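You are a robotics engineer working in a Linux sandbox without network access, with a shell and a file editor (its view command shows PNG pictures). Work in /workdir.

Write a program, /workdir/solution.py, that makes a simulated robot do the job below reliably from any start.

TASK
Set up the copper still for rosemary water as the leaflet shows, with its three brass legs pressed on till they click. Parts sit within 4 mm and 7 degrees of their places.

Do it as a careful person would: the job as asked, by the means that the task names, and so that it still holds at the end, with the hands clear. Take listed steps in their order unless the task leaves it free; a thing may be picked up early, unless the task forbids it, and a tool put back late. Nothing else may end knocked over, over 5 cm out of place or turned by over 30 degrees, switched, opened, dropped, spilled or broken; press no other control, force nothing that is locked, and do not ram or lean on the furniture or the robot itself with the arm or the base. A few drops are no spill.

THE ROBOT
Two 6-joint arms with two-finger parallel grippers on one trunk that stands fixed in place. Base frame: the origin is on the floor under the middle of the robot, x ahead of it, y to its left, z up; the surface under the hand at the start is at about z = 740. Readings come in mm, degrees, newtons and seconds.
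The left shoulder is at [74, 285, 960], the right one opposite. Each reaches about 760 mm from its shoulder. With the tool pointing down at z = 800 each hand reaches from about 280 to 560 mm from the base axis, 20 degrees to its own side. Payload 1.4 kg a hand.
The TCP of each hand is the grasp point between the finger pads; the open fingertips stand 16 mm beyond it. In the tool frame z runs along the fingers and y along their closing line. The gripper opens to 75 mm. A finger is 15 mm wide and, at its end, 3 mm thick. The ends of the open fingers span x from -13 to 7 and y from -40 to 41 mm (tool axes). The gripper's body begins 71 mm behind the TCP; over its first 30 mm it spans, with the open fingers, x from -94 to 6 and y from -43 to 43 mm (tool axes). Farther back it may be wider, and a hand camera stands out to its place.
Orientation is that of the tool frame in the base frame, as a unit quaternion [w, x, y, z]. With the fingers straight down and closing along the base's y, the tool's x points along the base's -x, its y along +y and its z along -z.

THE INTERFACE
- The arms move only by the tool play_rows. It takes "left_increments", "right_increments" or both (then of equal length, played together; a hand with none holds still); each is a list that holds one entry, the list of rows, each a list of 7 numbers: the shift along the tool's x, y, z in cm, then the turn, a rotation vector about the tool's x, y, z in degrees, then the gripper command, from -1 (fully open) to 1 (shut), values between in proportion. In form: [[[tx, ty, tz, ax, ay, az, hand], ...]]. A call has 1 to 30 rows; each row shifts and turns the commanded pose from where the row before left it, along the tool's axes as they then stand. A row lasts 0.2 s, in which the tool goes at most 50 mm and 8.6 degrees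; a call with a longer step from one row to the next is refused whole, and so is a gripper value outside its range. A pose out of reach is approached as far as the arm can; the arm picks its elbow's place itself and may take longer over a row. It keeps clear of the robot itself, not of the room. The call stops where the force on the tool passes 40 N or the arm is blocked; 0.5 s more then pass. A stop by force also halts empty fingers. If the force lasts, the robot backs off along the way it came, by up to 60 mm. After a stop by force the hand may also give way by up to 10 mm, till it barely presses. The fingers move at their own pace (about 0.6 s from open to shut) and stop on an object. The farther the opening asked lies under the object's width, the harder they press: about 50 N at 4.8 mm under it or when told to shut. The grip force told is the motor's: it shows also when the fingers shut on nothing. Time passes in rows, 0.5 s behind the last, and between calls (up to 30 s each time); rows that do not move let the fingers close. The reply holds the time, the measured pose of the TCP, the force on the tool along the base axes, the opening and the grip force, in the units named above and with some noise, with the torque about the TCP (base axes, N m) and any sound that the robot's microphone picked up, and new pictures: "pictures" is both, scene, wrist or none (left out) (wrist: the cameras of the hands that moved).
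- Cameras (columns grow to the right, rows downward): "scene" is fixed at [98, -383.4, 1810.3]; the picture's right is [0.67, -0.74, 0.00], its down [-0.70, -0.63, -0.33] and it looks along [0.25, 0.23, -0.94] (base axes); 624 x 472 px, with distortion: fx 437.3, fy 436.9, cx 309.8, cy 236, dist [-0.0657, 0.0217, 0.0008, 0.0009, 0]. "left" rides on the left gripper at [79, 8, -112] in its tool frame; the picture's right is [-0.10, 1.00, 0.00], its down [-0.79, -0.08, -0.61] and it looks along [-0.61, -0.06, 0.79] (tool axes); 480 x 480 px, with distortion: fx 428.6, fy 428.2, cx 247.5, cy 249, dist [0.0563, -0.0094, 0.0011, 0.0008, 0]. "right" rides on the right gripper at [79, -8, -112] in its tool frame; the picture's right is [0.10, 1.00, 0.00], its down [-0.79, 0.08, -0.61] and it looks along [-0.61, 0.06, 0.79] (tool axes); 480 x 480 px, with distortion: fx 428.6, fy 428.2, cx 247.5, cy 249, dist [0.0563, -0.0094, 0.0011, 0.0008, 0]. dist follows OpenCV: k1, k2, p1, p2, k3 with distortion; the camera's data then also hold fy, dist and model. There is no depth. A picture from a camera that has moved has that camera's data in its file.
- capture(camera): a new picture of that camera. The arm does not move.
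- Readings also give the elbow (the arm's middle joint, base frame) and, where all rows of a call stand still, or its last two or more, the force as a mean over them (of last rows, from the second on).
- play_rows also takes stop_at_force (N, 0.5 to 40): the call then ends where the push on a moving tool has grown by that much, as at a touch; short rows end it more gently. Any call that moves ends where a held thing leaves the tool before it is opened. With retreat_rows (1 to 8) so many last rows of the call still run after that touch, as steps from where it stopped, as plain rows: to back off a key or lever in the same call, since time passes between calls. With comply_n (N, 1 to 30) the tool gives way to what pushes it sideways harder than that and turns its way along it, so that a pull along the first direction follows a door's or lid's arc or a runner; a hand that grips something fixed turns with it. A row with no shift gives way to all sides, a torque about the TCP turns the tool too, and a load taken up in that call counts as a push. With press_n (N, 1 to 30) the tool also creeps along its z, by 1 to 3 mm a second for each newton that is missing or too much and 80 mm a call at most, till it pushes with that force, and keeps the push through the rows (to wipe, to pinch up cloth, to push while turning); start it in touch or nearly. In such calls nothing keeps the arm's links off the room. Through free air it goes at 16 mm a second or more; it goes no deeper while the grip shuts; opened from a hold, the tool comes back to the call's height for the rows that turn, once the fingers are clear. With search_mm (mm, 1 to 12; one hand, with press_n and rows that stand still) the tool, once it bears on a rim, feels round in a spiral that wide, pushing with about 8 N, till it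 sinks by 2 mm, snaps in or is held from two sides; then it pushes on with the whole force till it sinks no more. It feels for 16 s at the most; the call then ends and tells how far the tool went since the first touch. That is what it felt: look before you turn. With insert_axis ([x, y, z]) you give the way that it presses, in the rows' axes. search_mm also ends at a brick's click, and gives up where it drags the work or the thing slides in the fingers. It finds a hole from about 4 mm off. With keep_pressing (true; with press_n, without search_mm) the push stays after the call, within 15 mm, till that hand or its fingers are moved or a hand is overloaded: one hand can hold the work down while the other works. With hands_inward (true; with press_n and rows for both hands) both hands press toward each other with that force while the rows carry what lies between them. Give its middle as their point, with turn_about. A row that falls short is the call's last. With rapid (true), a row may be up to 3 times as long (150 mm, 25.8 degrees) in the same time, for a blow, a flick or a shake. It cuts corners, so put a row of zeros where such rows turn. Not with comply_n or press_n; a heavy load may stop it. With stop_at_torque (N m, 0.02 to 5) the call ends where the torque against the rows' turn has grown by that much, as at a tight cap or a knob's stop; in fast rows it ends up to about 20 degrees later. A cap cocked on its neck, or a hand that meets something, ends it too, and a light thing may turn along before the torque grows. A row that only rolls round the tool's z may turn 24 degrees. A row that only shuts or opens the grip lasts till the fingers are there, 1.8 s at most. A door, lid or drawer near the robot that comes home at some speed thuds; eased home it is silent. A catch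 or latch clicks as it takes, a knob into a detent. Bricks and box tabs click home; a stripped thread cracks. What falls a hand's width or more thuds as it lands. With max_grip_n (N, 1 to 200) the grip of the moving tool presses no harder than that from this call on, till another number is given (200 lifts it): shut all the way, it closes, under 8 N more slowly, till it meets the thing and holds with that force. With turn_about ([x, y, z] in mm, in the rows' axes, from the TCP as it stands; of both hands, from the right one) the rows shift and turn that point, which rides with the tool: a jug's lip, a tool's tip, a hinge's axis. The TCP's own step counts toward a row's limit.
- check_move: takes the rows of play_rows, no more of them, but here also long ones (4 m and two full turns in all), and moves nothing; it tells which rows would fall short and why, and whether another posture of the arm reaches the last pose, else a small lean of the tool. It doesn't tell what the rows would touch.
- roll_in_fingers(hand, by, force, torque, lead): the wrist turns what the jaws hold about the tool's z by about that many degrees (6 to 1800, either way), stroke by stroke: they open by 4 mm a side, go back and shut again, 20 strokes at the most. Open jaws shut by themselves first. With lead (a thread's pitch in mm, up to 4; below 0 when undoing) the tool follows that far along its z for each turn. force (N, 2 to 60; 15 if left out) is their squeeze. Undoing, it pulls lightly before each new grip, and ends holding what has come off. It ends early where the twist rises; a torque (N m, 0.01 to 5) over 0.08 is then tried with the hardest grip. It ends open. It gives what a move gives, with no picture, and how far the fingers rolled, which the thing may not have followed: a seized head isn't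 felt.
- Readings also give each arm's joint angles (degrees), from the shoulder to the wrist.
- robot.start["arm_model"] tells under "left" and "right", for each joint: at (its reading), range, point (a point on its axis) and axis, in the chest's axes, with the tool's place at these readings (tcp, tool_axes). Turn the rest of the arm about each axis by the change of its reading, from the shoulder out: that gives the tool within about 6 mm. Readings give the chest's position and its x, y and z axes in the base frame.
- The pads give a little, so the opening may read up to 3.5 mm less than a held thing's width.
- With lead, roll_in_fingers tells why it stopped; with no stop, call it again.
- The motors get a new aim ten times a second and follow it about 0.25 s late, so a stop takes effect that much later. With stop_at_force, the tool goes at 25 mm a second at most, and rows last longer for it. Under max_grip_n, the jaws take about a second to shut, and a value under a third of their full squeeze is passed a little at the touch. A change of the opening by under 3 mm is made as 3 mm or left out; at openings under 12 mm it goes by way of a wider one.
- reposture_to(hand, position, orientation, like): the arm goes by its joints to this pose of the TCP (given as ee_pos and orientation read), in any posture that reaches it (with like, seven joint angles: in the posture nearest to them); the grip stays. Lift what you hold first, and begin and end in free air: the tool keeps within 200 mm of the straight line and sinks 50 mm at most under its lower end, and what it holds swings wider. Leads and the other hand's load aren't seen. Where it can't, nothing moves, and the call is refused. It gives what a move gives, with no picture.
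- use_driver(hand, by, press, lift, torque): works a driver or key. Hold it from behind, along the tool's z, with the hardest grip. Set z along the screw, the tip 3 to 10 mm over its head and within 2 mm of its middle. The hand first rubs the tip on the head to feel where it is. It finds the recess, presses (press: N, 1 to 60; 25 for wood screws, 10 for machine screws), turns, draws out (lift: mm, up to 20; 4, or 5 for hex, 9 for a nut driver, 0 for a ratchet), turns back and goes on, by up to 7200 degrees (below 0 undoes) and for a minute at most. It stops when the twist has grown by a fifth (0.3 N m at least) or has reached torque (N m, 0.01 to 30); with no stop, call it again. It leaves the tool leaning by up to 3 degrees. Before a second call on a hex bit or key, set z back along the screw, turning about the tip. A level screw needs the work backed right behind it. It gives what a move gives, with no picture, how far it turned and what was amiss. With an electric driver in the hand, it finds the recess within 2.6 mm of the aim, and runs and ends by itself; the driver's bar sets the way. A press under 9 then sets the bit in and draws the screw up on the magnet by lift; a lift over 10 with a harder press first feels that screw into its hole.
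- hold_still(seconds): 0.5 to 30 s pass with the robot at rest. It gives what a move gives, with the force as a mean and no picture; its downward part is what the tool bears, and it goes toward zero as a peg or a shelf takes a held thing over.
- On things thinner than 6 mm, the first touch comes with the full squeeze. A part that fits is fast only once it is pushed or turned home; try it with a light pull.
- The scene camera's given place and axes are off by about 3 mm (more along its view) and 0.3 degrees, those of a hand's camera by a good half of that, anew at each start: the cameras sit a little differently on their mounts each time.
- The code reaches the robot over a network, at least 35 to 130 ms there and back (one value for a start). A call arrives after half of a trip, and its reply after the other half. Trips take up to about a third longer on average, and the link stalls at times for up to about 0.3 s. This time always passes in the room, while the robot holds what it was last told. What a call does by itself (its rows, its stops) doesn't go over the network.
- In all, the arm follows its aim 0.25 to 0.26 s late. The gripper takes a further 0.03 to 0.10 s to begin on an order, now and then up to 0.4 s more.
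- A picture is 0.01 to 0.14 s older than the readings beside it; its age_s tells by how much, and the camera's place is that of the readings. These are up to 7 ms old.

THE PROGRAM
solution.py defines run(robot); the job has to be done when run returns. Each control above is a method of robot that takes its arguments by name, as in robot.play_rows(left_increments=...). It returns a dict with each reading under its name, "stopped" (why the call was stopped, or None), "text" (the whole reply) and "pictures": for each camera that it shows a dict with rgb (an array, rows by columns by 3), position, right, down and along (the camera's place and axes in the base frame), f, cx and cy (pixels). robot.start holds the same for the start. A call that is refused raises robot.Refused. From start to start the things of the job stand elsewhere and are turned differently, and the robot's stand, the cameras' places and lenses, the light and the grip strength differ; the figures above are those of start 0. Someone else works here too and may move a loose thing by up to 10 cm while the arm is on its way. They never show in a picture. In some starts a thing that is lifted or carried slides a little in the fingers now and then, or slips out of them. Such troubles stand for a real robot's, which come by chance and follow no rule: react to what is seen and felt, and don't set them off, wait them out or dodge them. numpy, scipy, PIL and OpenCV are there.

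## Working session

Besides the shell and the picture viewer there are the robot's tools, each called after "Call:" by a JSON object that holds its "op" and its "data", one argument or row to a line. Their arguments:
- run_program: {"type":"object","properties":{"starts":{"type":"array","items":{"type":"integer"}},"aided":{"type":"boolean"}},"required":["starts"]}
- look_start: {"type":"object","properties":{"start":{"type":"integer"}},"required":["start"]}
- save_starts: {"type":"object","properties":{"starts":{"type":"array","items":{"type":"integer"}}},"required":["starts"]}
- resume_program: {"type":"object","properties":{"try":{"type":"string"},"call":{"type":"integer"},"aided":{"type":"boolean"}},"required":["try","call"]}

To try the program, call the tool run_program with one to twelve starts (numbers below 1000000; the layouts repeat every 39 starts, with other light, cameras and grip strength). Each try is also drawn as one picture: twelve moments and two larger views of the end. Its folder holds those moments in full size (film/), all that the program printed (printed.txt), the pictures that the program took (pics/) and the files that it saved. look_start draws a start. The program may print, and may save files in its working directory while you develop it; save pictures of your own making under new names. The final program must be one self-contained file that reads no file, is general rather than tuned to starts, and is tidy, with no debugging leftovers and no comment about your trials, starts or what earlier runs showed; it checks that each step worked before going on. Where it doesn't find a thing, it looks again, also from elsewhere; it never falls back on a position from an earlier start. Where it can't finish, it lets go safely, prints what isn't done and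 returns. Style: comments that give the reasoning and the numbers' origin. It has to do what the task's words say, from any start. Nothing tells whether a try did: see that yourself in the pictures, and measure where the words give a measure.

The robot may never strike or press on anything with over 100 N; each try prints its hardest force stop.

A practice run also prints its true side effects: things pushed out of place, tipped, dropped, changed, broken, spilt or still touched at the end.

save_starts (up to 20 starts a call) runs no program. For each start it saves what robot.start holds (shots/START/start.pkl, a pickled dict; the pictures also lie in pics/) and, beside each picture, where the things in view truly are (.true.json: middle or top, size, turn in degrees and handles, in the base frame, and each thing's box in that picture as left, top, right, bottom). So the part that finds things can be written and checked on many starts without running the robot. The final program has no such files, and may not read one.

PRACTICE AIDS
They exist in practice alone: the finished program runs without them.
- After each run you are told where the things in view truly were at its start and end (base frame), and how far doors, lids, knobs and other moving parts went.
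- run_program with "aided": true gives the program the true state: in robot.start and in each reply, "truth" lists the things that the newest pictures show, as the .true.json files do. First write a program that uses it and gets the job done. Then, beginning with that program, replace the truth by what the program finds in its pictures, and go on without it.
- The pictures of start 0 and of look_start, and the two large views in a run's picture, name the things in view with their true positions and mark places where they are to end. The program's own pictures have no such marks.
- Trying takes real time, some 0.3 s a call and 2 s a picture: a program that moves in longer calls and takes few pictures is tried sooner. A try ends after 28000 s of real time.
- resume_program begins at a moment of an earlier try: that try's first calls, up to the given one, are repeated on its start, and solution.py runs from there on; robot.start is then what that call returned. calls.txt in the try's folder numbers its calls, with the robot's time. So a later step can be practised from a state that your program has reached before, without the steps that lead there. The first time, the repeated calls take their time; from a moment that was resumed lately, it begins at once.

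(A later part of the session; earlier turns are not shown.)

```bash
cd /workdir; cat src/f_arm.py src/g_cell.py src/h_plan.py
```

```text
# ----------------------------------------------------------------------------------------------
# One arm: where it truly is, and how to get it somewhere in spite of its soft, sticky joints.
# ----------------------------------------------------------------------------------------------
class Trouble(Exception):
    """Something did not go as planned; the step looks again and tries anew."""


class Arm(Frame):
    """The frame is the tool's true pose. "Joints" are true angles, "motors" are as they are read."""
    # A joint's true angle is its reading plus five terms; their usual sizes and spreads:
    ERRORS = np.array([[0, 0, 0, 0, 0, 0],                      # a fixed offset
                       [0, 0.05, 0.1, 0.4, 0.7, 0.5],           # sag for each N m of weight
                       [0.17, 0.03, 0, 0.02, 0.06, 0.04],       # play, trailing the last motion
                       [0, 0, 0, 0, 0, 0],                      # play, leaning with the weight
                       [0, 0, 0, 0, 0, 0]])                     # the rest, which drifts as it moves
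    SPREADS = np.array([[2, 2, 2, 2, 2, 2], [0.001, 0.06, 0.1, 0.4, 0.6, 0.6], [0.07, 0.04, 0.04, 0.05, 0.07, 0.07],
                        [0.001, 0.001, 0.001, 0.1, 0.1, 0.1], [0.05, 0.04, 0.04, 0.08, 0.08, 0.08]])
    DRAG = np.array([0.25, 0.8, 0.6, 0.55, 0.55, 0.45])         # degrees that a sliding joint trails its aim
    OPEN = 75

    def __init__(self, robot, belief, side):
        self.robot, self.side, self.held, self.opening = robot, side, None, self.OPEN
        super().__init__(belief, Frame(belief, None, SHOULDER[side], [8, 8, 5, 1.5, 1.5, 1.5]), None,
                         self.SPREADS.ravel())
        self.errors, self.play, self.motors = self.ERRORS.copy(), np.zeros(6), None
        self.lag, self.lag_cov = np.c_[np.zeros(6), self.DRAG], np.tile(np.diag([0.2, 0.2]) ** 2, (6, 1, 1))
        self.read(robot.start)
        data = robot.start["pictures"].get(side) or robot.capture(camera=side)["pictures"][side]
        axes = Rotation.from_matrix(np.array([data["right"], data["down"], data["along"]]).T).as_matrix()
        mount = inv(SHOULDER[side] @ forward(self.motors)[0]) @ pose(axes, data["position"])
        self.camera, self.lens = Frame(belief, self, mount, [1.5, 1.5, 1.5, 0.2, 0.2, 0.2]), Lens(data)
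        self.relax()

    def terms(self, q, play):
        torque, ones = gravity_torques(q), np.ones_like(q)
        return np.stack([ones, torque, -play * ones, np.tanh(torque / 0.05), ones], -2)

    def absorb(self, step):
        self.errors += step.reshape(5, 6)
        self.joints = self.motors + np.sum(self.now * self.errors, 0)
        self.local = forward(self.joints)[0]

    def jacobian(self):
        J = self.parent.jacobian()
        J[:, self.slots] += np.tile(adjoint(self.parent.pose) @ twists(self.joints), 5) * self.now.ravel()
        return J

    def read(self, reply):
        """Joint angles and tool pose are both rounded; together they give the motors more finely."""
        self.reply, get = reply, lambda name: np.array(reply[f"{self.side}_{name}"], float)
        q = np.delete(get("joint angles"), 2)
        q = q * [-1, 1, 1, 1, -1, -1] + [0, 0, 0, 0, 180, 0] if self.side == "left" else q
        T = inv(SHOULDER[self.side]) @ pose(Rotation.from_quat(np.roll(get("orientation"), -1)).as_matrix(),
                                            get("ee_pos"))
        J = adjoint(inv(T)) @ twists(q)
        q = q + np.linalg.solve(J.T @ J + 2 * np.eye(6), J.T @ gap(forward(q)[0], T))
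        moved = q - (q if self.motors is None else self.motors)
        self.motors, self.width, self.force = q, float(get("gripper_width")), get("force")
        self.play = np.clip(self.play + moved / np.maximum(self.errors[2], 0.05), -1, 1)
        self.now = self.terms(q, self.play)
        kept, drift = np.exp(-norm(moved) / 25), self.slots[24:]
        self.belief.cov[drift] *= kept
        self.belief.cov[:, drift] *= kept
        self.belief.cov[drift, drift] += (1 - kept ** 2) * self.SPREADS[4] ** 2
        self.absorb(np.r_[np.zeros(24), (kept - 1) * self.errors[4]])

    def solve(self, T):
        return inverse(inv(self.parent.pose) @ T)

    def tool_at(self, q):
        return self.parent.pose @ forward(q)[0]

    def slack(self, q):
        """Degrees left to the nearest joint's end."""
        q = q - (self.joints - self.motors)
        return np.nan_to_num(np.minimum(q - LOW, HIGH - q).min(-1), nan=-99)

    def relax(self):
        """Aim at where the arm is. Rows are steps from the aim, which is unknown at first and after a stop."""
        self.aim = forward(self.motors)[0]
        T = SHOULDER[self.side] @ self.aim
        try:
            self.read(self.robot.reposture_to(
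                hand=self.side, position=T[:3, 3].tolist(), like=list(self.reply[f"{self.side}_joint angles"]),
                orientation=np.roll(Rotation.from_matrix(T[:3, :3]).as_quat(), 1).tolist()))
        except self.robot.Refused:
            pass

    def send(self, aims, **options):
        """Play a row for each aim of the motors (more, where a step would be too long). Gives what was said."""
        steps, said = [], ""
        for T in forward(np.clip(aims, LOW + 0.3, HIGH - 0.3))[0]:
            whole = gap(self.aim, T)
            parts = int(max(norm(whole[:3]) / 48, norm(whole[3:]) / 8.3)) + 1
            between = stepped(self.aim, whole * np.linspace(0, 1, parts + 1)[:, None])
            steps.extend(gap(between[:-1], between[1:]))
            self.aim = T
        rows = np.c_[np.array(steps) * [0.1, 0.1, 0.1, 1, 1, 1], np.full(len(steps), 1 - 2 * self.opening / self.OPEN)]
        for first in range(0, len(rows), 30):
            self.read(self.robot.play_rows(**{f"{self.side}_increments": [rows[first:first + 30].tolist()]}, **options))
            said += self.reply["text"]
            if self.reply["stopped"]:
                why = self.reply["stopped"]
                self.relax()
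                raise Trouble(f"the {self.side} arm stopped: {why}")
        return said

    def follow(self, path, free=True, **options):
        """Lead the joints along a path, a row for each entry.

        Each aim lies ahead of its joint by the lag that friction needs; a joint that is to stay gets
        an aim in the middle of its dead band. Moves through free air teach the lag."""
        steps = np.diff(path, axis=0, prepend=self.joints[None])
        moving, start = abs(steps).sum(0) > 0.06, self.motors
        sense = np.sign(steps + 1e-3 * steps.sum(0)) * moving
        aims = path - np.sum(self.terms(path, sense) * self.errors, -2)
        aims = np.where(moving, aims, start) + self.lag[:, 0] + sense * self.lag[:, 1]
        said = self.send(aims, **options)
        h, slid = np.c_[np.ones(6), sense[-1]], (sense[-1] * (self.motors - start) > 0.25) & free
        self.lag_cov += np.diag([0.15, 0.08]) ** 2 * min(1, 0.03 + norm(self.motors - start) / 30)
        k = (self.lag_cov @ h[..., None])[..., 0]
        gain = k / (np.sum(k * h, 1) + 0.13 ** 2)[:, None] * slid[:, None]
        self.lag += gain * np.clip(aims[-1] - self.motors - np.sum(h * self.lag, 1), -0.7, 0.7)[:, None]
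        self.lag_cov -= gain[:, :, None] * k[:, None, :]
        return said

    def swing_to(self, q, speed):
        """Straight in joint space at up to `speed` mm a row, easing in and out."""
        T = forward(np.linspace(self.joints, q, 9))[0]
        steps = norm(gap(T[:-1], T[1:]).reshape(8, 2, 3)).max(0) * 8
        t = np.linspace(0, 1, 3 + int(1.4 * max(steps[0] / speed, steps[1] / 7.5)))[1:, None]
        self.follow(self.joints + (q - self.joints) * (0.2 * t + 0.8 * t * t * (3 - 2 * t)))

    def line(self, T, speed):
        whole = gap(self.pose, T)
        shares = np.linspace(0, 1, 3 + int(max(norm(whole[:3]) / speed, norm(whole[3:]) / 4)))[1:, None]
        path = self.solve(stepped(self.pose, whole * shares))
        if self.slack(path).min() < 0:
            raise Trouble(f"the {self.side} arm does not reach")
        return path

    def glide(self, T, speed=6, free=True):
        """Take the tool straight to T."""
        return self.follow(self.line(T, speed), free)

    def grip(self, opening, force=200):
        self.opening = opening
        self.send(inverse(self.aim)[None].repeat(2, 0), max_grip_n=force)

    def picture(self):
        """A row that stands still lets the arm settle, and gives the readings with the picture."""
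        self.send(inverse(self.aim)[None], pictures="wrist")
        return Picture(self.reply["pictures"][self.side], self.camera.local, round(self.width))

    def body(self):
        """The arm as (shape, pose) pairs, for the other one to keep clear of and not to look through."""
        points = apply(self.parent.pose, forward(self.joints)[1])
        return [(hand_shape(round(self.width)), self.pose)] + [
            (LINKS[j - 1], pose(swing(Z, points[j + 1] - points[j]), points[j])) for j in (1, 2, 3)]


LINKS = [Shape(rod(-r * Z, (length + r) * Z, r, OTHER)) for length, r in ((264, 48), (252, 50), (74, 42))]


# ----------------------------------------------------------------------------------------------
# The cell: both arms and all things; looking at them and moving among them.
# ----------------------------------------------------------------------------------------------
class Thing(Frame):
    def __init__(self, belief, kind, T, spread):
        super().__init__(belief, None, T, spread)
        self.kind, self.shape, self.seat = kind, kind.shape, None

    @property
    def middle(self):
        return apply(self.pose, self.shape.centre)


class Cell:
    MARGIN = 25         # mm kept free on the way: the arm strays by up to 10 mm, things are known to 5

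    def __init__(self, robot):
        self.belief, self.things, self.board = Belief(), [], None
        self.arms = [Arm(robot, self.belief, side) for side in ("left", "right")]
        self.unseen = [(UNSEEN, np.eye(4))]
        self.random = np.random.default_rng(0)

    def other(self, arm):
        return self.arms[arm is self.arms[0]]

    def add(self, kind, T, spread):
        self.things.append(Thing(self.belief, kind, T, spread))
        return self.things[-1]

    def scene(self, without=()):
        """(shape, pose) of the table and all that is on it, but for some things."""
        return [(t.shape, t.pose) for t in self.things if t not in without] + (
            [(TABLE_SHAPE, self.board.pose)] if self.board else [])

    def fixed(self, without=()):
        return self.scene(without) + [(STAND, np.eye(4))] + [(AROUND, self.board.pose) if self.board else (FAR_HALF, np.eye(4))] + self.unseen

    def in_view(self, arm, without=()):
        return self.scene(without) + self.other(arm).body()

    def obstacles(self, arm):
        return self.fixed((arm.held,)) + self.other(arm).body()

    # ---- seeing ----
    def sight(self, arm, picture, thing):
        to_camera = inv(arm.camera.pose)
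        others = [(shape, to_camera @ T) for shape, T in self.in_view(arm, (thing,))]
        return Sighting(picture, thing.shape, to_camera @ thing.pose, self.belief.relation(thing, arm.camera)[1], others)

    def accept(self, arm, thing, sighting):
        """Hundreds of edges would claim hundredths of a mm; the models and the light allow only this."""
        G, S = self.belief.relation(thing, arm.camera)
        sight = -sighting.pose[:3, 3] @ sighting.pose[:3, :3] - thing.shape.centre
        floor = block_diag(0.1 ** 2 * np.eye(3) + 0.002 ** 2 * np.outer(sight, sight),
                           (8 / thing.shape.radius) ** 2 * np.eye(3))
        A, H, prior = adjoint(pose(p=thing.shape.centre)), sighting.information, np.linalg.inv(S)
        damping = np.linalg.inv(np.eye(6) + H @ A @ floor @ A.T)
        step = np.linalg.solve(damping @ H + prior, damping @ (H + prior) @ sighting.step)
        self.belief.learn(thing, arm.camera, stepped(sighting.guess, step), damping @ H)
        return step @ prior @ step

    def look(self, arm, *things):
        """Take a picture and learn from it. Gives the sighting of each thing that is in view."""
        picture, sightings = arm.picture(), {}
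        for thing in things:
            sighting = self.sight(arm, picture, thing)
            if sighting.visible:
                sightings[thing] = sighting
                if sighting.quality > 0.35:
                    self.accept(arm, thing, sighting)
        return sightings

    # ---- keeping clear ----
    def balls(self, arm, q, opening, load=False):
        T, points, axes = forward(q)
        hand = hand_balls(round(opening))
        if load and arm.held:
            skin = apply(arm.held.local, arm.held.shape.skin)
            hand = np.r_[hand, np.c_[skin, np.full(len(skin), 2)]]
        links, radii = link_balls(points, axes)
        centres = np.concatenate([apply(T, hand[:, :3]), links], -2)
        return apply(arm.parent.pose, centres), np.r_[hand[:, 3], radii]

    def clearance(self, arm, q, scene, opening=None, load=False, reach=MARGIN):
        """The least gap (up to `reach`) between the arm and the scene, for each row of joint angles."""
        centres, radii = self.balls(arm, q, arm.width if opening is None else opening, load)
        gaps = np.full(len(q), float(reach))
        for group in (radii <= 12, (radii > 12) & (radii < 35), radii >= 35):
            free = distance_to(scene, centres[:, group], reach + radii[group].max()) - radii[group]
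            gaps = np.minimum(gaps, free.min(1))
        # The hand's plate and camera against the arm's own links, which it comes near to by design.
        hand, links = (radii > 12) & (radii < 30), slice(-10, -2)
        own = norm(centres[:, hand, None] - centres[:, None, links]) - radii[hand, None] - radii[links]
        return np.minimum(gaps, 3 * own.min((1, 2)))

    def route(self, arm, goal):
        """Joint angles to pass on a clear way to `goal`, the shortest through a random road map."""
        scene, ends = self.obstacles(arm), np.array([arm.joints, goal])
        marks = np.array([[0, 0, 0], [80, 0, -110], [-44, 0, -240]])        # fingers, camera, wrist
        tight = self.clearance(arm, ends, scene, load=True) - 1.5
        end_marks = apply(arm.tool_at(ends), marks)

        def clear(q, margin):
            # Close to either end the way may be as tight as that end is.
            away = norm(apply(arm.tool_at(q), marks)[:, None] - end_marks).max(-1)
            needed = np.minimum((tight + 0.2 * away).min(1), margin - 1)
            return self.clearance(arm, q, scene, load=True) >= needed

        def length(a, b):
            return norm((a - b) * [7, 7, 5, 4, 3, 2])       # about mm for each degree

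        tools = arm.tool_at(ends)
        exits = arm.solve(np.concatenate([shifted(tools @ on(0, 0, -back), up * Z)
                                          for back, up in ((0, 50), (0, 110), (0, 170), (50, 0), (50, 60), (100, 60))]))
        exits = exits[arm.slack(exits) > 3]
        for count, margin in ((0, self.MARGIN), (50, self.MARGIN), (80, 17), (200, 11)):
            share = self.random.choice([0, 0, 0.25, 0.5, 0.75, 1, 1], (count, 1))
            size = self.random.uniform(0.15, 1.3, (count, 1))
            change = size * self.random.normal([0, -28, 5, 0, 0, 0], [12, 14, 22, 16, 8, 10], (count, 6))
            change[:, 3] -= change[:, 1] + change[:, 2]         # the tool keeps about its pitch
            nodes = np.r_[exits, np.clip(ends[0] + share * (goal - ends[0]) + change, LOW + 8, HIGH - 8)]
            nodes = np.r_[ends, nodes[clear(nodes, margin)]] if count else ends
            costs, checked = length(nodes[:, None], nodes) + 60, set()
            for _ in range(1 + 2 * count):
                before, way = dijkstra(costs, indices=0, return_predecessors=True)[1], [1]
                while way[0] > 0:
                    way.insert(0, before[way[0]])
                if way[0] < 0:
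                    break
                for a, b in set(zip(way, way[1:])) - checked:
                    between = np.linspace(nodes[a], nodes[b], 4 + int(length(nodes[a], nodes[b]) / 14))[1:-1]
                    if not clear(between, margin).all():
                        costs[a, b] = costs[b, a] = 0
                        break
                    checked.add((a, b))
                else:
                    return nodes[way[1:]]
        raise Trouble(f"no clear way for the {arm.side} arm")

    def travel(self, arm, goal):
        for q in self.route(arm, goal):
            arm.swing_to(q, 32 if arm.held else 45)

    def park(self, arm):
        """Folded back over its own side of the platform, out of the other arm's way."""
        goal = np.array([15.0 if arm.side == "left" else -15.0, -15, 95, 70, 90, 0])
        if abs(arm.joints - goal).max() > 3:
            self.travel(arm, goal)

    def viewpoint(self, arm, target, distances, elevations, wish=lambda sight, q: 0, without=(), spins=(0,)):
        """Joint angles from which the camera sees `target` in the half that the fingers leave free.

        `wish` gives a cost for each direction from the target to the camera and its joint angles."""
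        azimuth, elevation, distance, spin = grid(np.arange(0, 360, 12), elevations, distances, spins)
        sight = direction(azimuth, elevation)
        ray = arm.camera.local[:3, :3] @ arm.lens.rays(arm.lens.size * [0.5, 0.27])
        level = pose(about(Z, azimuth + 180) @ about(Y, elevation - 90) @ DOWN @ about(Z, spin) @ swing(ray, Z),
                     target + distance[:, None] * sight)
        q = arm.solve(level @ pose(p=-arm.camera.local[:3, 3]))
        cost = wish(sight, q) + distance / 100 + norm(q - arm.joints) / 200 + np.maximum(12 - arm.slack(q), 0) / 6
        blocked = trace([(shape, shifted(T, -target)) for shape, T in self.in_view(arm, without)], sight)[0] < distance
        order = [i for i in np.argsort(cost + 5 * blocked) if arm.slack(q[i]) > 4]
        scene = self.obstacles(arm)
        for first in range(0, len(order), 40):
            some = order[first:first + 40]
            for i in np.array(some)[self.clearance(arm, q[some], scene, load=True) > self.MARGIN - 5]:
                yield q[i]

    def visit(self, arm, choices):
        """Go to the first of these joint angles that there is a way to."""
        for q in itertools.islice(choices, 4):
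            try:
                way = self.route(arm, q)
            except Trouble:
                continue
            for via in way:
                arm.swing_to(via, 32 if arm.held else 45)
            return True
        return False


# ----------------------------------------------------------------------------------------------
# Choosing hand and grasp. A grasp is a pose of the tool in the part's frame; each is tried at all
# TURNS about the part's axis, where the part is and where it is to go.
# ----------------------------------------------------------------------------------------------
TURNS = pose(about(Z, np.arange(0, 360, 15)))
STANDOFF = 45       # mm back along the fingers, from where a grasp begins and where it ends


def gape(width):
    """The fingers come and go 8 mm off each side: several times the arm's error."""
    return min(width + 16, Arm.OPEN)


@functools.lru_cache(maxsize=None)
def grasps(kind):
    """Tool poses (grasp, turn), and each grasp's grip. Only the pads may touch the part."""
    tools, grips = [], []
    for grip, pitch in itertools.product(kind.grips, range(-75, 106, 15)):
        height, width, depth, offset = grip
        tool = TURNS @ pose(about(Y, -pitch) @ DOWN, (0, offset, height)) @ on(0, 0, -depth)
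        fits = np.ones(len(TURNS), bool)
        for opening, back in ((width + 5, 0), (gape(width), 0), (gape(width), 15), (gape(width), 30)):
            balls = hand_balls(round(opening))
            gaps = distance_to([(kind.shape, np.eye(4))], apply(tool @ on(0, 0, -back), balls[:, :3]), 40) - balls[:, 3]
            fits &= np.all(gaps > np.where(balls[:, 3] < 12, 1, 4), 1)
        if fits.any():
            tools.append(np.where(fits[:, None, None], tool, np.nan))
            grips.append((*grip, abs(pitch - 15) / 50 + 0.7 * (pitch < 0) + 0.7 * kind.grips.index(grip)))
    return np.array(tools), np.array(grips)


class Planner(Cell):
    def effort(self, arm, tools, opening, rise, without):
        """A cost for each tool pose, also standing off and raised by `rise`; infinite where it cannot be."""
        q = arm.solve(np.stack([tools, tools @ on(0, 0, -STANDOFF), shifted(tools, rise * Z)]))
        slack = arm.slack(q).min(0)
        # Near a joint's end, with the elbow straight or with the wrist folded, small corrections fail.
        cost = (np.maximum(20 - slack, 0) / 10 + np.maximum(55 - q[..., 2].min(0), 0) / 15
                + (abs(q[0, :, 4] - 90) / 50) ** 2 + abs(q[0, :, 5]) / 150)
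        cost[(slack < 5) | ~(q[..., 2].min(0) > 24)] = np.inf
        floor = self.scene([t for t in self.things if t is not self.board])
        rest = [piece for piece in self.fixed((self.board, *without)) if piece[0] is not TABLE_SHAPE]
        for pieces, weight, keys in ((floor, 1.5, q[:1]), (rest, 6, q)):
            for key in keys:
                rows = np.flatnonzero(np.isfinite(cost))
                if len(rows):
                    gaps = self.clearance(arm, key[rows], pieces, opening, reach=15)
                    cost[rows] += np.where(gaps > 0.7, weight / len(keys) / np.maximum(gaps, 0.1), np.inf)
        return cost

    def efforts(self, arm, thing, T, rise):
        """The cost of each grasp and turn, were the thing at T."""
        tools, grips = grasps(thing.kind)
        cost = np.zeros(tools.shape[:2])
        for width in set(grips[:, 1]):
            rows = grips[:, 1] == width
            cost[rows] = self.effort(arm, (T @ tools[rows]).reshape(-1, 4, 4), gape(width), rise,
                                     (thing,)).reshape(-1, len(TURNS))
        return cost + grips[:, 4:] / 2
```

```bash
cd /workdir; cat exp/hook.py exp/x2.py exp/populate.py exp/dev.py exp/snap.py exp/devlib.py exp/fake.py exp/dry.py; ls runs
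```

```text
# ---------------- development hooks (not part of the final program) ----------------
import pickle, time, traceback
np.set_printoptions(precision=2,suppress=True,linewidth=200)
LOGF=open('log.txt','w');SNAPS=[];REPLIES=[]
class Wrap:
    def __init__(s,robot):
        s._r=robot;s.start=robot.start;s.Refused=robot.Refused;s.n=0;s.last=robot.start;s.truth=[];s.note(robot.start);Wrap.me=s
    def note(s,r):
        for t in r.get('truth') or []:
            s.truth=[u for u in s.truth if not(u['name']==t['name'] and (norm(np.subtract(u['centre'],t['centre']))<20 or t['name'] not in('red seal','brass leg')))]+[t]
    def __getattr__(s,name):
        f=getattr(s._r,name)
        def g(**k):
            s.n+=1;r=f(**k);s.last=r;s.note(r)
            REPLIES.append(dict(n=s.n,name=name,args=k,r={a:(b if a!='pictures' else {c:{x:y for x,y in d.items() if x!='rgb'} for c,d in b.items()}) for a,b in r.items()}))
            return r
        return g
def log(*a):
    w=getattr(Wrap,'me',None)
    print('[%d %.0f]'%(w.n,w.last.get('t',0)) if w else '',*a,file=LOGF,flush=True)
_pic=Arm.picture
def _picture(self):
    p=_pic(self);C=CELL[0]
    SNAPS.append(dict(n=Wrap.me.n,side=self.side,width=self.width,mount=self.camera.local.copy(),cam=self.camera.pose.copy(),tool=self.pose.copy(),
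        things=[(t.kind.name,t.pose.copy()) for t in C.things],arms=[(a.pose.copy(),a.width,a.joints.copy(),a.parent.pose.copy()) for a in C.arms],sights=[],tag=TAG[0],truth=Wrap.me.last.get('truth'),grey=p.grey))
    return p
Arm.picture=_picture;CELL=[None];TAG=['']
_init=Cell.__init__
def _cinit(self,*a): CELL[0]=self;_init(self,*a)
Cell.__init__=_cinit
_sight=Cell.sight
def _csight(self,arm,picture,thing,*a,**k):
    cov=self.belief.relation(thing,arm.camera)[1]
    S=_sight(self,arm,picture,thing,*a,**k)
    if S.visible and SNAPS:
        SNAPS[-1]['sights'].append(dict(i=self.things.index(thing) if thing in self.things else -1,name=thing.kind.name,guess=S.guess,pose=S.pose,cov=cov,q=S.quality,uv=picture.project(apply(S.pose,S.outline.local)).astype(np.float32),found=getattr(S,'found',np.zeros(len(S.outline))).astype(np.float16)))
        log('  see',arm.side[0],thing.kind.name,'q %.2f n %d'%(S.quality,len(S.outline)),S.step.round(1))
    return S
Cell.sight=_csight
_accept=Cell.accept
def _caccept(self,arm,thing,S):
    chi=_accept(self,arm,thing,S)
    if chi>12: log('    chi %.0f'%chi)
    if SNAPS: SNAPS[-1]['cam']=arm.camera.pose.copy();SNAPS[-1]['things']=[(t.kind.name,t.pose.copy()) for t in self.things]
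    return chi
Cell.accept=_caccept
def dump(): pickle.dump(dict(snaps=SNAPS,replies=REPLIES,truth=Wrap.me.truth),open('log.pkl','wb'))
NAMES={'still plinth':'plinth','copper boiler':'boiler','red seal':'seal','copper column':'column','herb basket':'herb basket','copper dome':'dome','blue bottle':'bottle','drip cone':'drip cone','cooler cradle':'cradle','copper cooler':'cooler','copper coil':'coil','arched pipe':'pipe','dial thermometer':'thermometer','brass leg':'leg','still kit board':'board'}
KINDS={k.name:k for k in list(globals().values()) if isinstance(k,Kind)}
def overlook(C,arm,target,wish=None):
    ok=C.visit(arm,C.viewpoint(arm,np.array([*target,750.]),(340,400,470,540),(40,50,60,70,80),wish or (lambda sight,q:(1-sight[:,2])*5+abs(q[:,5])/100),C.things))
    if not ok: log('no view',target)
    return ok
def calibrate(C,P):
    for arm in C.arms:
        C.park(C.other(arm));seen=[]
        for i in range(6):
            wish=lambda sight,q:-np.min([norm((q-s)*[1.5,1,1,1,1,0.7]) for s in seen],0)/25 if seen else angle(sight,unit(arm.camera.pose[:3,3]-P.middle))/20
            if not C.visit(arm,C.viewpoint(arm,P.middle,(290,350,420),(35,50,65,80),wish,(P,),(-35,0,35))): log('no view');continue
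            seen.append(arm.joints.copy());log('view',arm.joints.round(0))
            C.look(arm,P)
def run(robot):
    robot=Wrap(robot)
    try:
        C=Planner(robot)
        for a in C.arms: a.grip(0,15);C.park(a)
        TAG[0]='first'
        for a in C.arms[::-1]:
            for t in ((430,0),(560,0)):
                if overlook(C,a,t): a.picture()
            C.park(a)
        pl=[t for t in robot.truth if t['name']=='still plinth'][0];c=pl['centre']
        P=C.add(PLINTH,pose(about(Z,pl['yaw']),[c[0],c[1],c[2]-16]),[.5,.5,.3 if pl['tilt']==0 else 3]+[.1 if pl['tilt']==0 else 3]*2+[.4])
        TAG[0]='calib';calibrate(C,P)
        TAG[0]='raster'
        for a,ys in ((C.arms[1],(0,-240,-480)),(C.arms[0],(480,240))):
            C.park(C.other(a))
            for i,y in enumerate(ys):
                for x in (270,440,610)[::1 if i%2==0 else -1]:
                    if overlook(C,a,(x,y)): C.look(a,P);log(x,y,a.joints.round(0),a.camera.pose[:3,3].round(0))
        C.park(a);robot.capture(camera='scene')
    finally: dump()
def populate(C,truth):
    pl=[t for t in truth if t['name']=='still plinth'][0]
    out={}
    if not any(t['name']=='still kit board' for t in truth):
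        p=[t for t in truth if t['name']=='arched pipe'][0]['centre'];truth=truth+[dict(name='still kit board',centre=[p[0]+105,p[1],744])]
    for t in truth:
        if t['name'] not in NAMES: continue
        k=KINDS[NAMES[t['name']]];c=np.array(t['centre'])
        if k is BOARD: C.board=th=C.add(k,on(c[0],c[1],740),[1,1,.2,.05,.05,.05])
        else:
            R=about(Z,t['yaw']);th=C.add(k,pose(R,c-R@k.shape.centre*([0,0,1] if k is CRADLE else 1)),[.5,.5,.3,.1,.1,.3] if k is PLINTH else [2,2,1]+[2 if t['tilt']<2 else 10]*2+[3 if k.folds else .1])
        out.setdefault(k.name,[]).append(th)
    return out
import pickle,sys,json,glob,time,os
for f in sorted(glob.glob('/workdir/src/*.py')): exec(compile(open(f).read(),f,'exec'))
np.set_printoptions(precision=2,suppress=True,linewidth=200)
exec(open('/workdir/exp/devlib.py').read())
exec(open('/workdir/exp/snap.py').read())
def load(run):
    run=run if run.startswith('/') else '/workdir/runs/'+run
    L=pickle.load(open(run+'/log.pkl','rb'))
    fs=sorted([f[:-4] for f in glob.glob(run+'/pics/*.png') if 'scene' not in f and '/000_' not in f],key=lambda f:int(f.split('/')[-1].split('_')[0]))
    fs=fs[len(fs)-len(L['snaps']):] if len(fs)>len(L['snaps']) else fs
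    for s,f in zip(L['snaps'],fs):
        assert f.endswith(s['side']),(f,s['side'])
        s['file']=f;s['run']=run
    return L
def picture(s):
    f=s['file'];d=json.load(open(f+'.json'));d['rgb']=cv2.imread(f+'.png')[:,:,::-1]
    return Picture(d,s['mount'],round(s['width']))
def raw(s): return cv2.imread(s['file']+'.png')
def overlay(s,scale=1,dots=True,crop=None,size=480,gamma=0.75,label=True):
    im=raw(s);im=(255*(im/255)**gamma).astype(np.uint8)
    x0,y0,w=crop if crop else (0,0,480);k=size/w
    M=np.array([[k,0,(0.5-x0)*k-0.5],[0,k,(0.5-y0)*k-0.5]]);im=cv2.warpAffine(im,M,(size,size),flags=cv2.INTER_CUBIC)
    if dots:
        for g in s['sights']:
            for u,f in zip(g['uv'],g['found']):
                cv2.circle(im,tuple(int(v) for v in (M@[*u,1])*16),int(16*0.7),(0,255,0) if f>0.3 else (255,0,255),-1,cv2.LINE_AA,4)
    im=np.ascontiguousarray(im[::-1,::-1])
    if label: cv2.putText(im,f"{s['n']}{s['side'][0]} "+' '.join('%s%.0f'%(g['name'][:4],100*g['q']) for g in s['sights'])[:int(size/9)],(3,13),0,0.42,(255,255,255),1,cv2.LINE_AA)
    return im
def around(s,name=None,margin=1.15):
    g=[g for g in s['sights'] if name in (None,g['name'])]
    if not g: return None
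    uv=np.concatenate([x['uv'] for x in g[:1]]);c=(uv.min(0)+uv.max(0))/2;w=max(np.ptp(uv,axis=0).max()*margin+16,60)
    return (c[0]-w/2,c[1]-w/2,w)
import pickle,time,sys
np.set_printoptions(precision=2,suppress=True,linewidth=200)
def reading(r,h): return pose(Rotation.from_quat(r[h+'_orientation'],scalar_first=True).as_matrix(),r[h+'_ee_pos'])
def draw(pic,sights,scale=2,gain=1.0):
    im=cv2.resize((255*np.clip(pic.rgb*gain*np.where(pic.free,1,0.6)[...,None]/255,0,1)**0.8).astype(np.uint8)[:,:,::-1],None,fx=scale,fy=scale,interpolation=cv2.INTER_CUBIC)
    for F in sights:
        if F is None or not len(F.outline): continue
        uv=pic.project(apply(F.pose,F.outline.local))
        for u,w in zip(uv,getattr(F,'found',np.zeros(len(uv))) if F.quality else np.zeros(len(uv))):
            cv2.circle(im,tuple(int(v) for v in ((u+0.5)*scale-0.5)*16),int(16*0.7),(0,255,0) if w>0.3 else (255,0,255),-1,cv2.LINE_AA,4)
    return np.ascontiguousarray(im[::-1,::-1])
def montage(ims,cols,path='/workdir/v/o.png'):
    ims=list(ims)
    while len(ims)%cols: ims.append(ims[0]*0)
    cv2.imwrite(path,np.vstack([np.hstack(ims[i:i+cols]) for i in range(0,len(ims),cols)]))
NAMES={'still plinth':'plinth','copper boiler':'boiler','red seal':'seal','copper column':'column','herb basket':'herb basket','copper dome':'dome','blue bottle':'bottle','drip cone':'drip cone','cooler cradle':'cradle','copper cooler':'cooler','copper coil':'coil','arched pipe':'pipe','dial thermometer':'thermometer','brass leg':'leg','still kit board':'board'}
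KINDS={k.name:k for k in list(globals().values()) if isinstance(k,Kind)}
class Replay:
    """a robot that gives back logged replies"""
    class Refused(Exception): pass
    def __init__(s,start): s.start=start;s.next=start
    def reposture_to(s,**k): return s.next
    def capture(s,**k): return s.next
class Fake:
    """kinematic robot without errors or pictures, for testing the planning"""
    class Refused(Exception): pass
    def __init__(s,start):
        s.start=start;s.r=dict(start);s.T={h:reading(start,h) for h in ('left','right')};s.t=0;s.calls=0
        for h in s.T: s.put(h)
    def put(s,h):
        q=inverse(inv(SHOULDER[h])@s.T[h]);assert np.isfinite(q).all()
        s.r[h+'_ee_pos']=s.T[h][:3,3].tolist();s.r[h+'_orientation']=Rotation.from_matrix(s.T[h][:3,:3]).as_quat(scalar_first=True).tolist()
        if h=='left': q=(q-[0,0,0,0,180,0])*[-1,1,1,1,-1,-1]
        s.r[h+'_joint angles']=np.insert(q,2,0).tolist();s.r['stopped']=None;s.r['text']='';s.calls+=1
    def reposture_to(s,**k): return dict(s.r)
    def capture(s,**k): return dict(s.r)
    def play_rows(s,**k):
        for h in s.T:
            for row in k.get(h+'_increments',[[]])[0]:
                assert norm(np.array(row[:3]))<=5 and norm(np.array(row[3:6]))<=8.6
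                s.T[h]=stepped(s.T[h],np.array(row[:6])*[10,10,10,1,1,1]);s.r[h+'_gripper_width']=37.5*(1-row[6]);s.t+=0.2
            s.put(h)
        s.t+=0.5
        return dict(s.r)
def populate(C,truth):
    pl=[t for t in truth if t['name']=='still plinth'][0]
    out={}
    if not any(t['name']=='still kit board' for t in truth):
        p=[t for t in truth if t['name']=='arched pipe'][0]['centre'];truth=truth+[dict(name='still kit board',centre=[p[0]+105,p[1],744])]
    for t in truth:
        if t['name'] not in NAMES: continue
        k=KINDS[NAMES[t['name']]];c=np.array(t['centre'])
        if k is BOARD: C.board=th=C.add(k,on(c[0],c[1],740),[1,1,.2,.05,.05,.05])
        else:
            R=about(Z,t['yaw']);th=C.add(k,pose(R,c-R@k.shape.centre*([0,0,1] if k is CRADLE else 1)),[.5,.5,.3,.1,.1,.3] if k is PLINTH else [2,2,1]+[2 if t['tilt']<2 else 10]*2+[3 if k.folds else .1])
        out.setdefault(k.name,[]).append(th)
    return out
# dry run of solution.py on the kinematic fake: no pictures
import sys,os,json
os.makedirs('/tmp/dry',exist_ok=True);os.chdir('/tmp/dry')
exec(compile(open('/workdir/solution.py').read(),'solution.py','exec'))
def reading(r,h): return pose(Rotation.from_quat(r[h+'_orientation'],scalar_first=True).as_matrix(),r[h+'_ee_pos'])
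exec(open('/workdir/exp/fake.py').read().split('def populate')[0])
s=sys.argv[1];st=pickle.load(open(f'/workdir/shots/{s}/start.pkl','rb'));st['truth']=json.load(open(f'/workdir/shots/{s}/pics/000_scene.true.json'))['things']
Arm.picture=lambda *a:None
Cell.look=lambda *a,**k:{}
Arm.DRAG=np.zeros(6)
_route=Cell.route
def _r(self,arm,goal):
    try: return _route(self,arm,goal)
    except Trouble:
        sc=self.obstacles(arm);q=np.array([arm.joints,goal]);log('ROUTE FAIL',q,self.clearance(arm,q,sc,load=True),[(i,self.clearance(arm,q,[p],load=True).round(0)) for i,p in enumerate(sc) if self.clearance(arm,q,[p],load=True).min()<24],self.clearance(arm,np.linspace(*q,20),sc,load=True));raise
Cell.route=_r
R=Fake(st);t0=time.time();run(R);print('robot s',R.t,'cpu',time.time()-t0)
003_start0
004_start15
005_start15
006_start15
006_start22
007_start15
008_start0
008_start15
008_start22
008_start6
009_start0
009_start15
009_start22
009_start6
010_start15
010_start22
011_start15
011_start22
012_start15
012_start22
```

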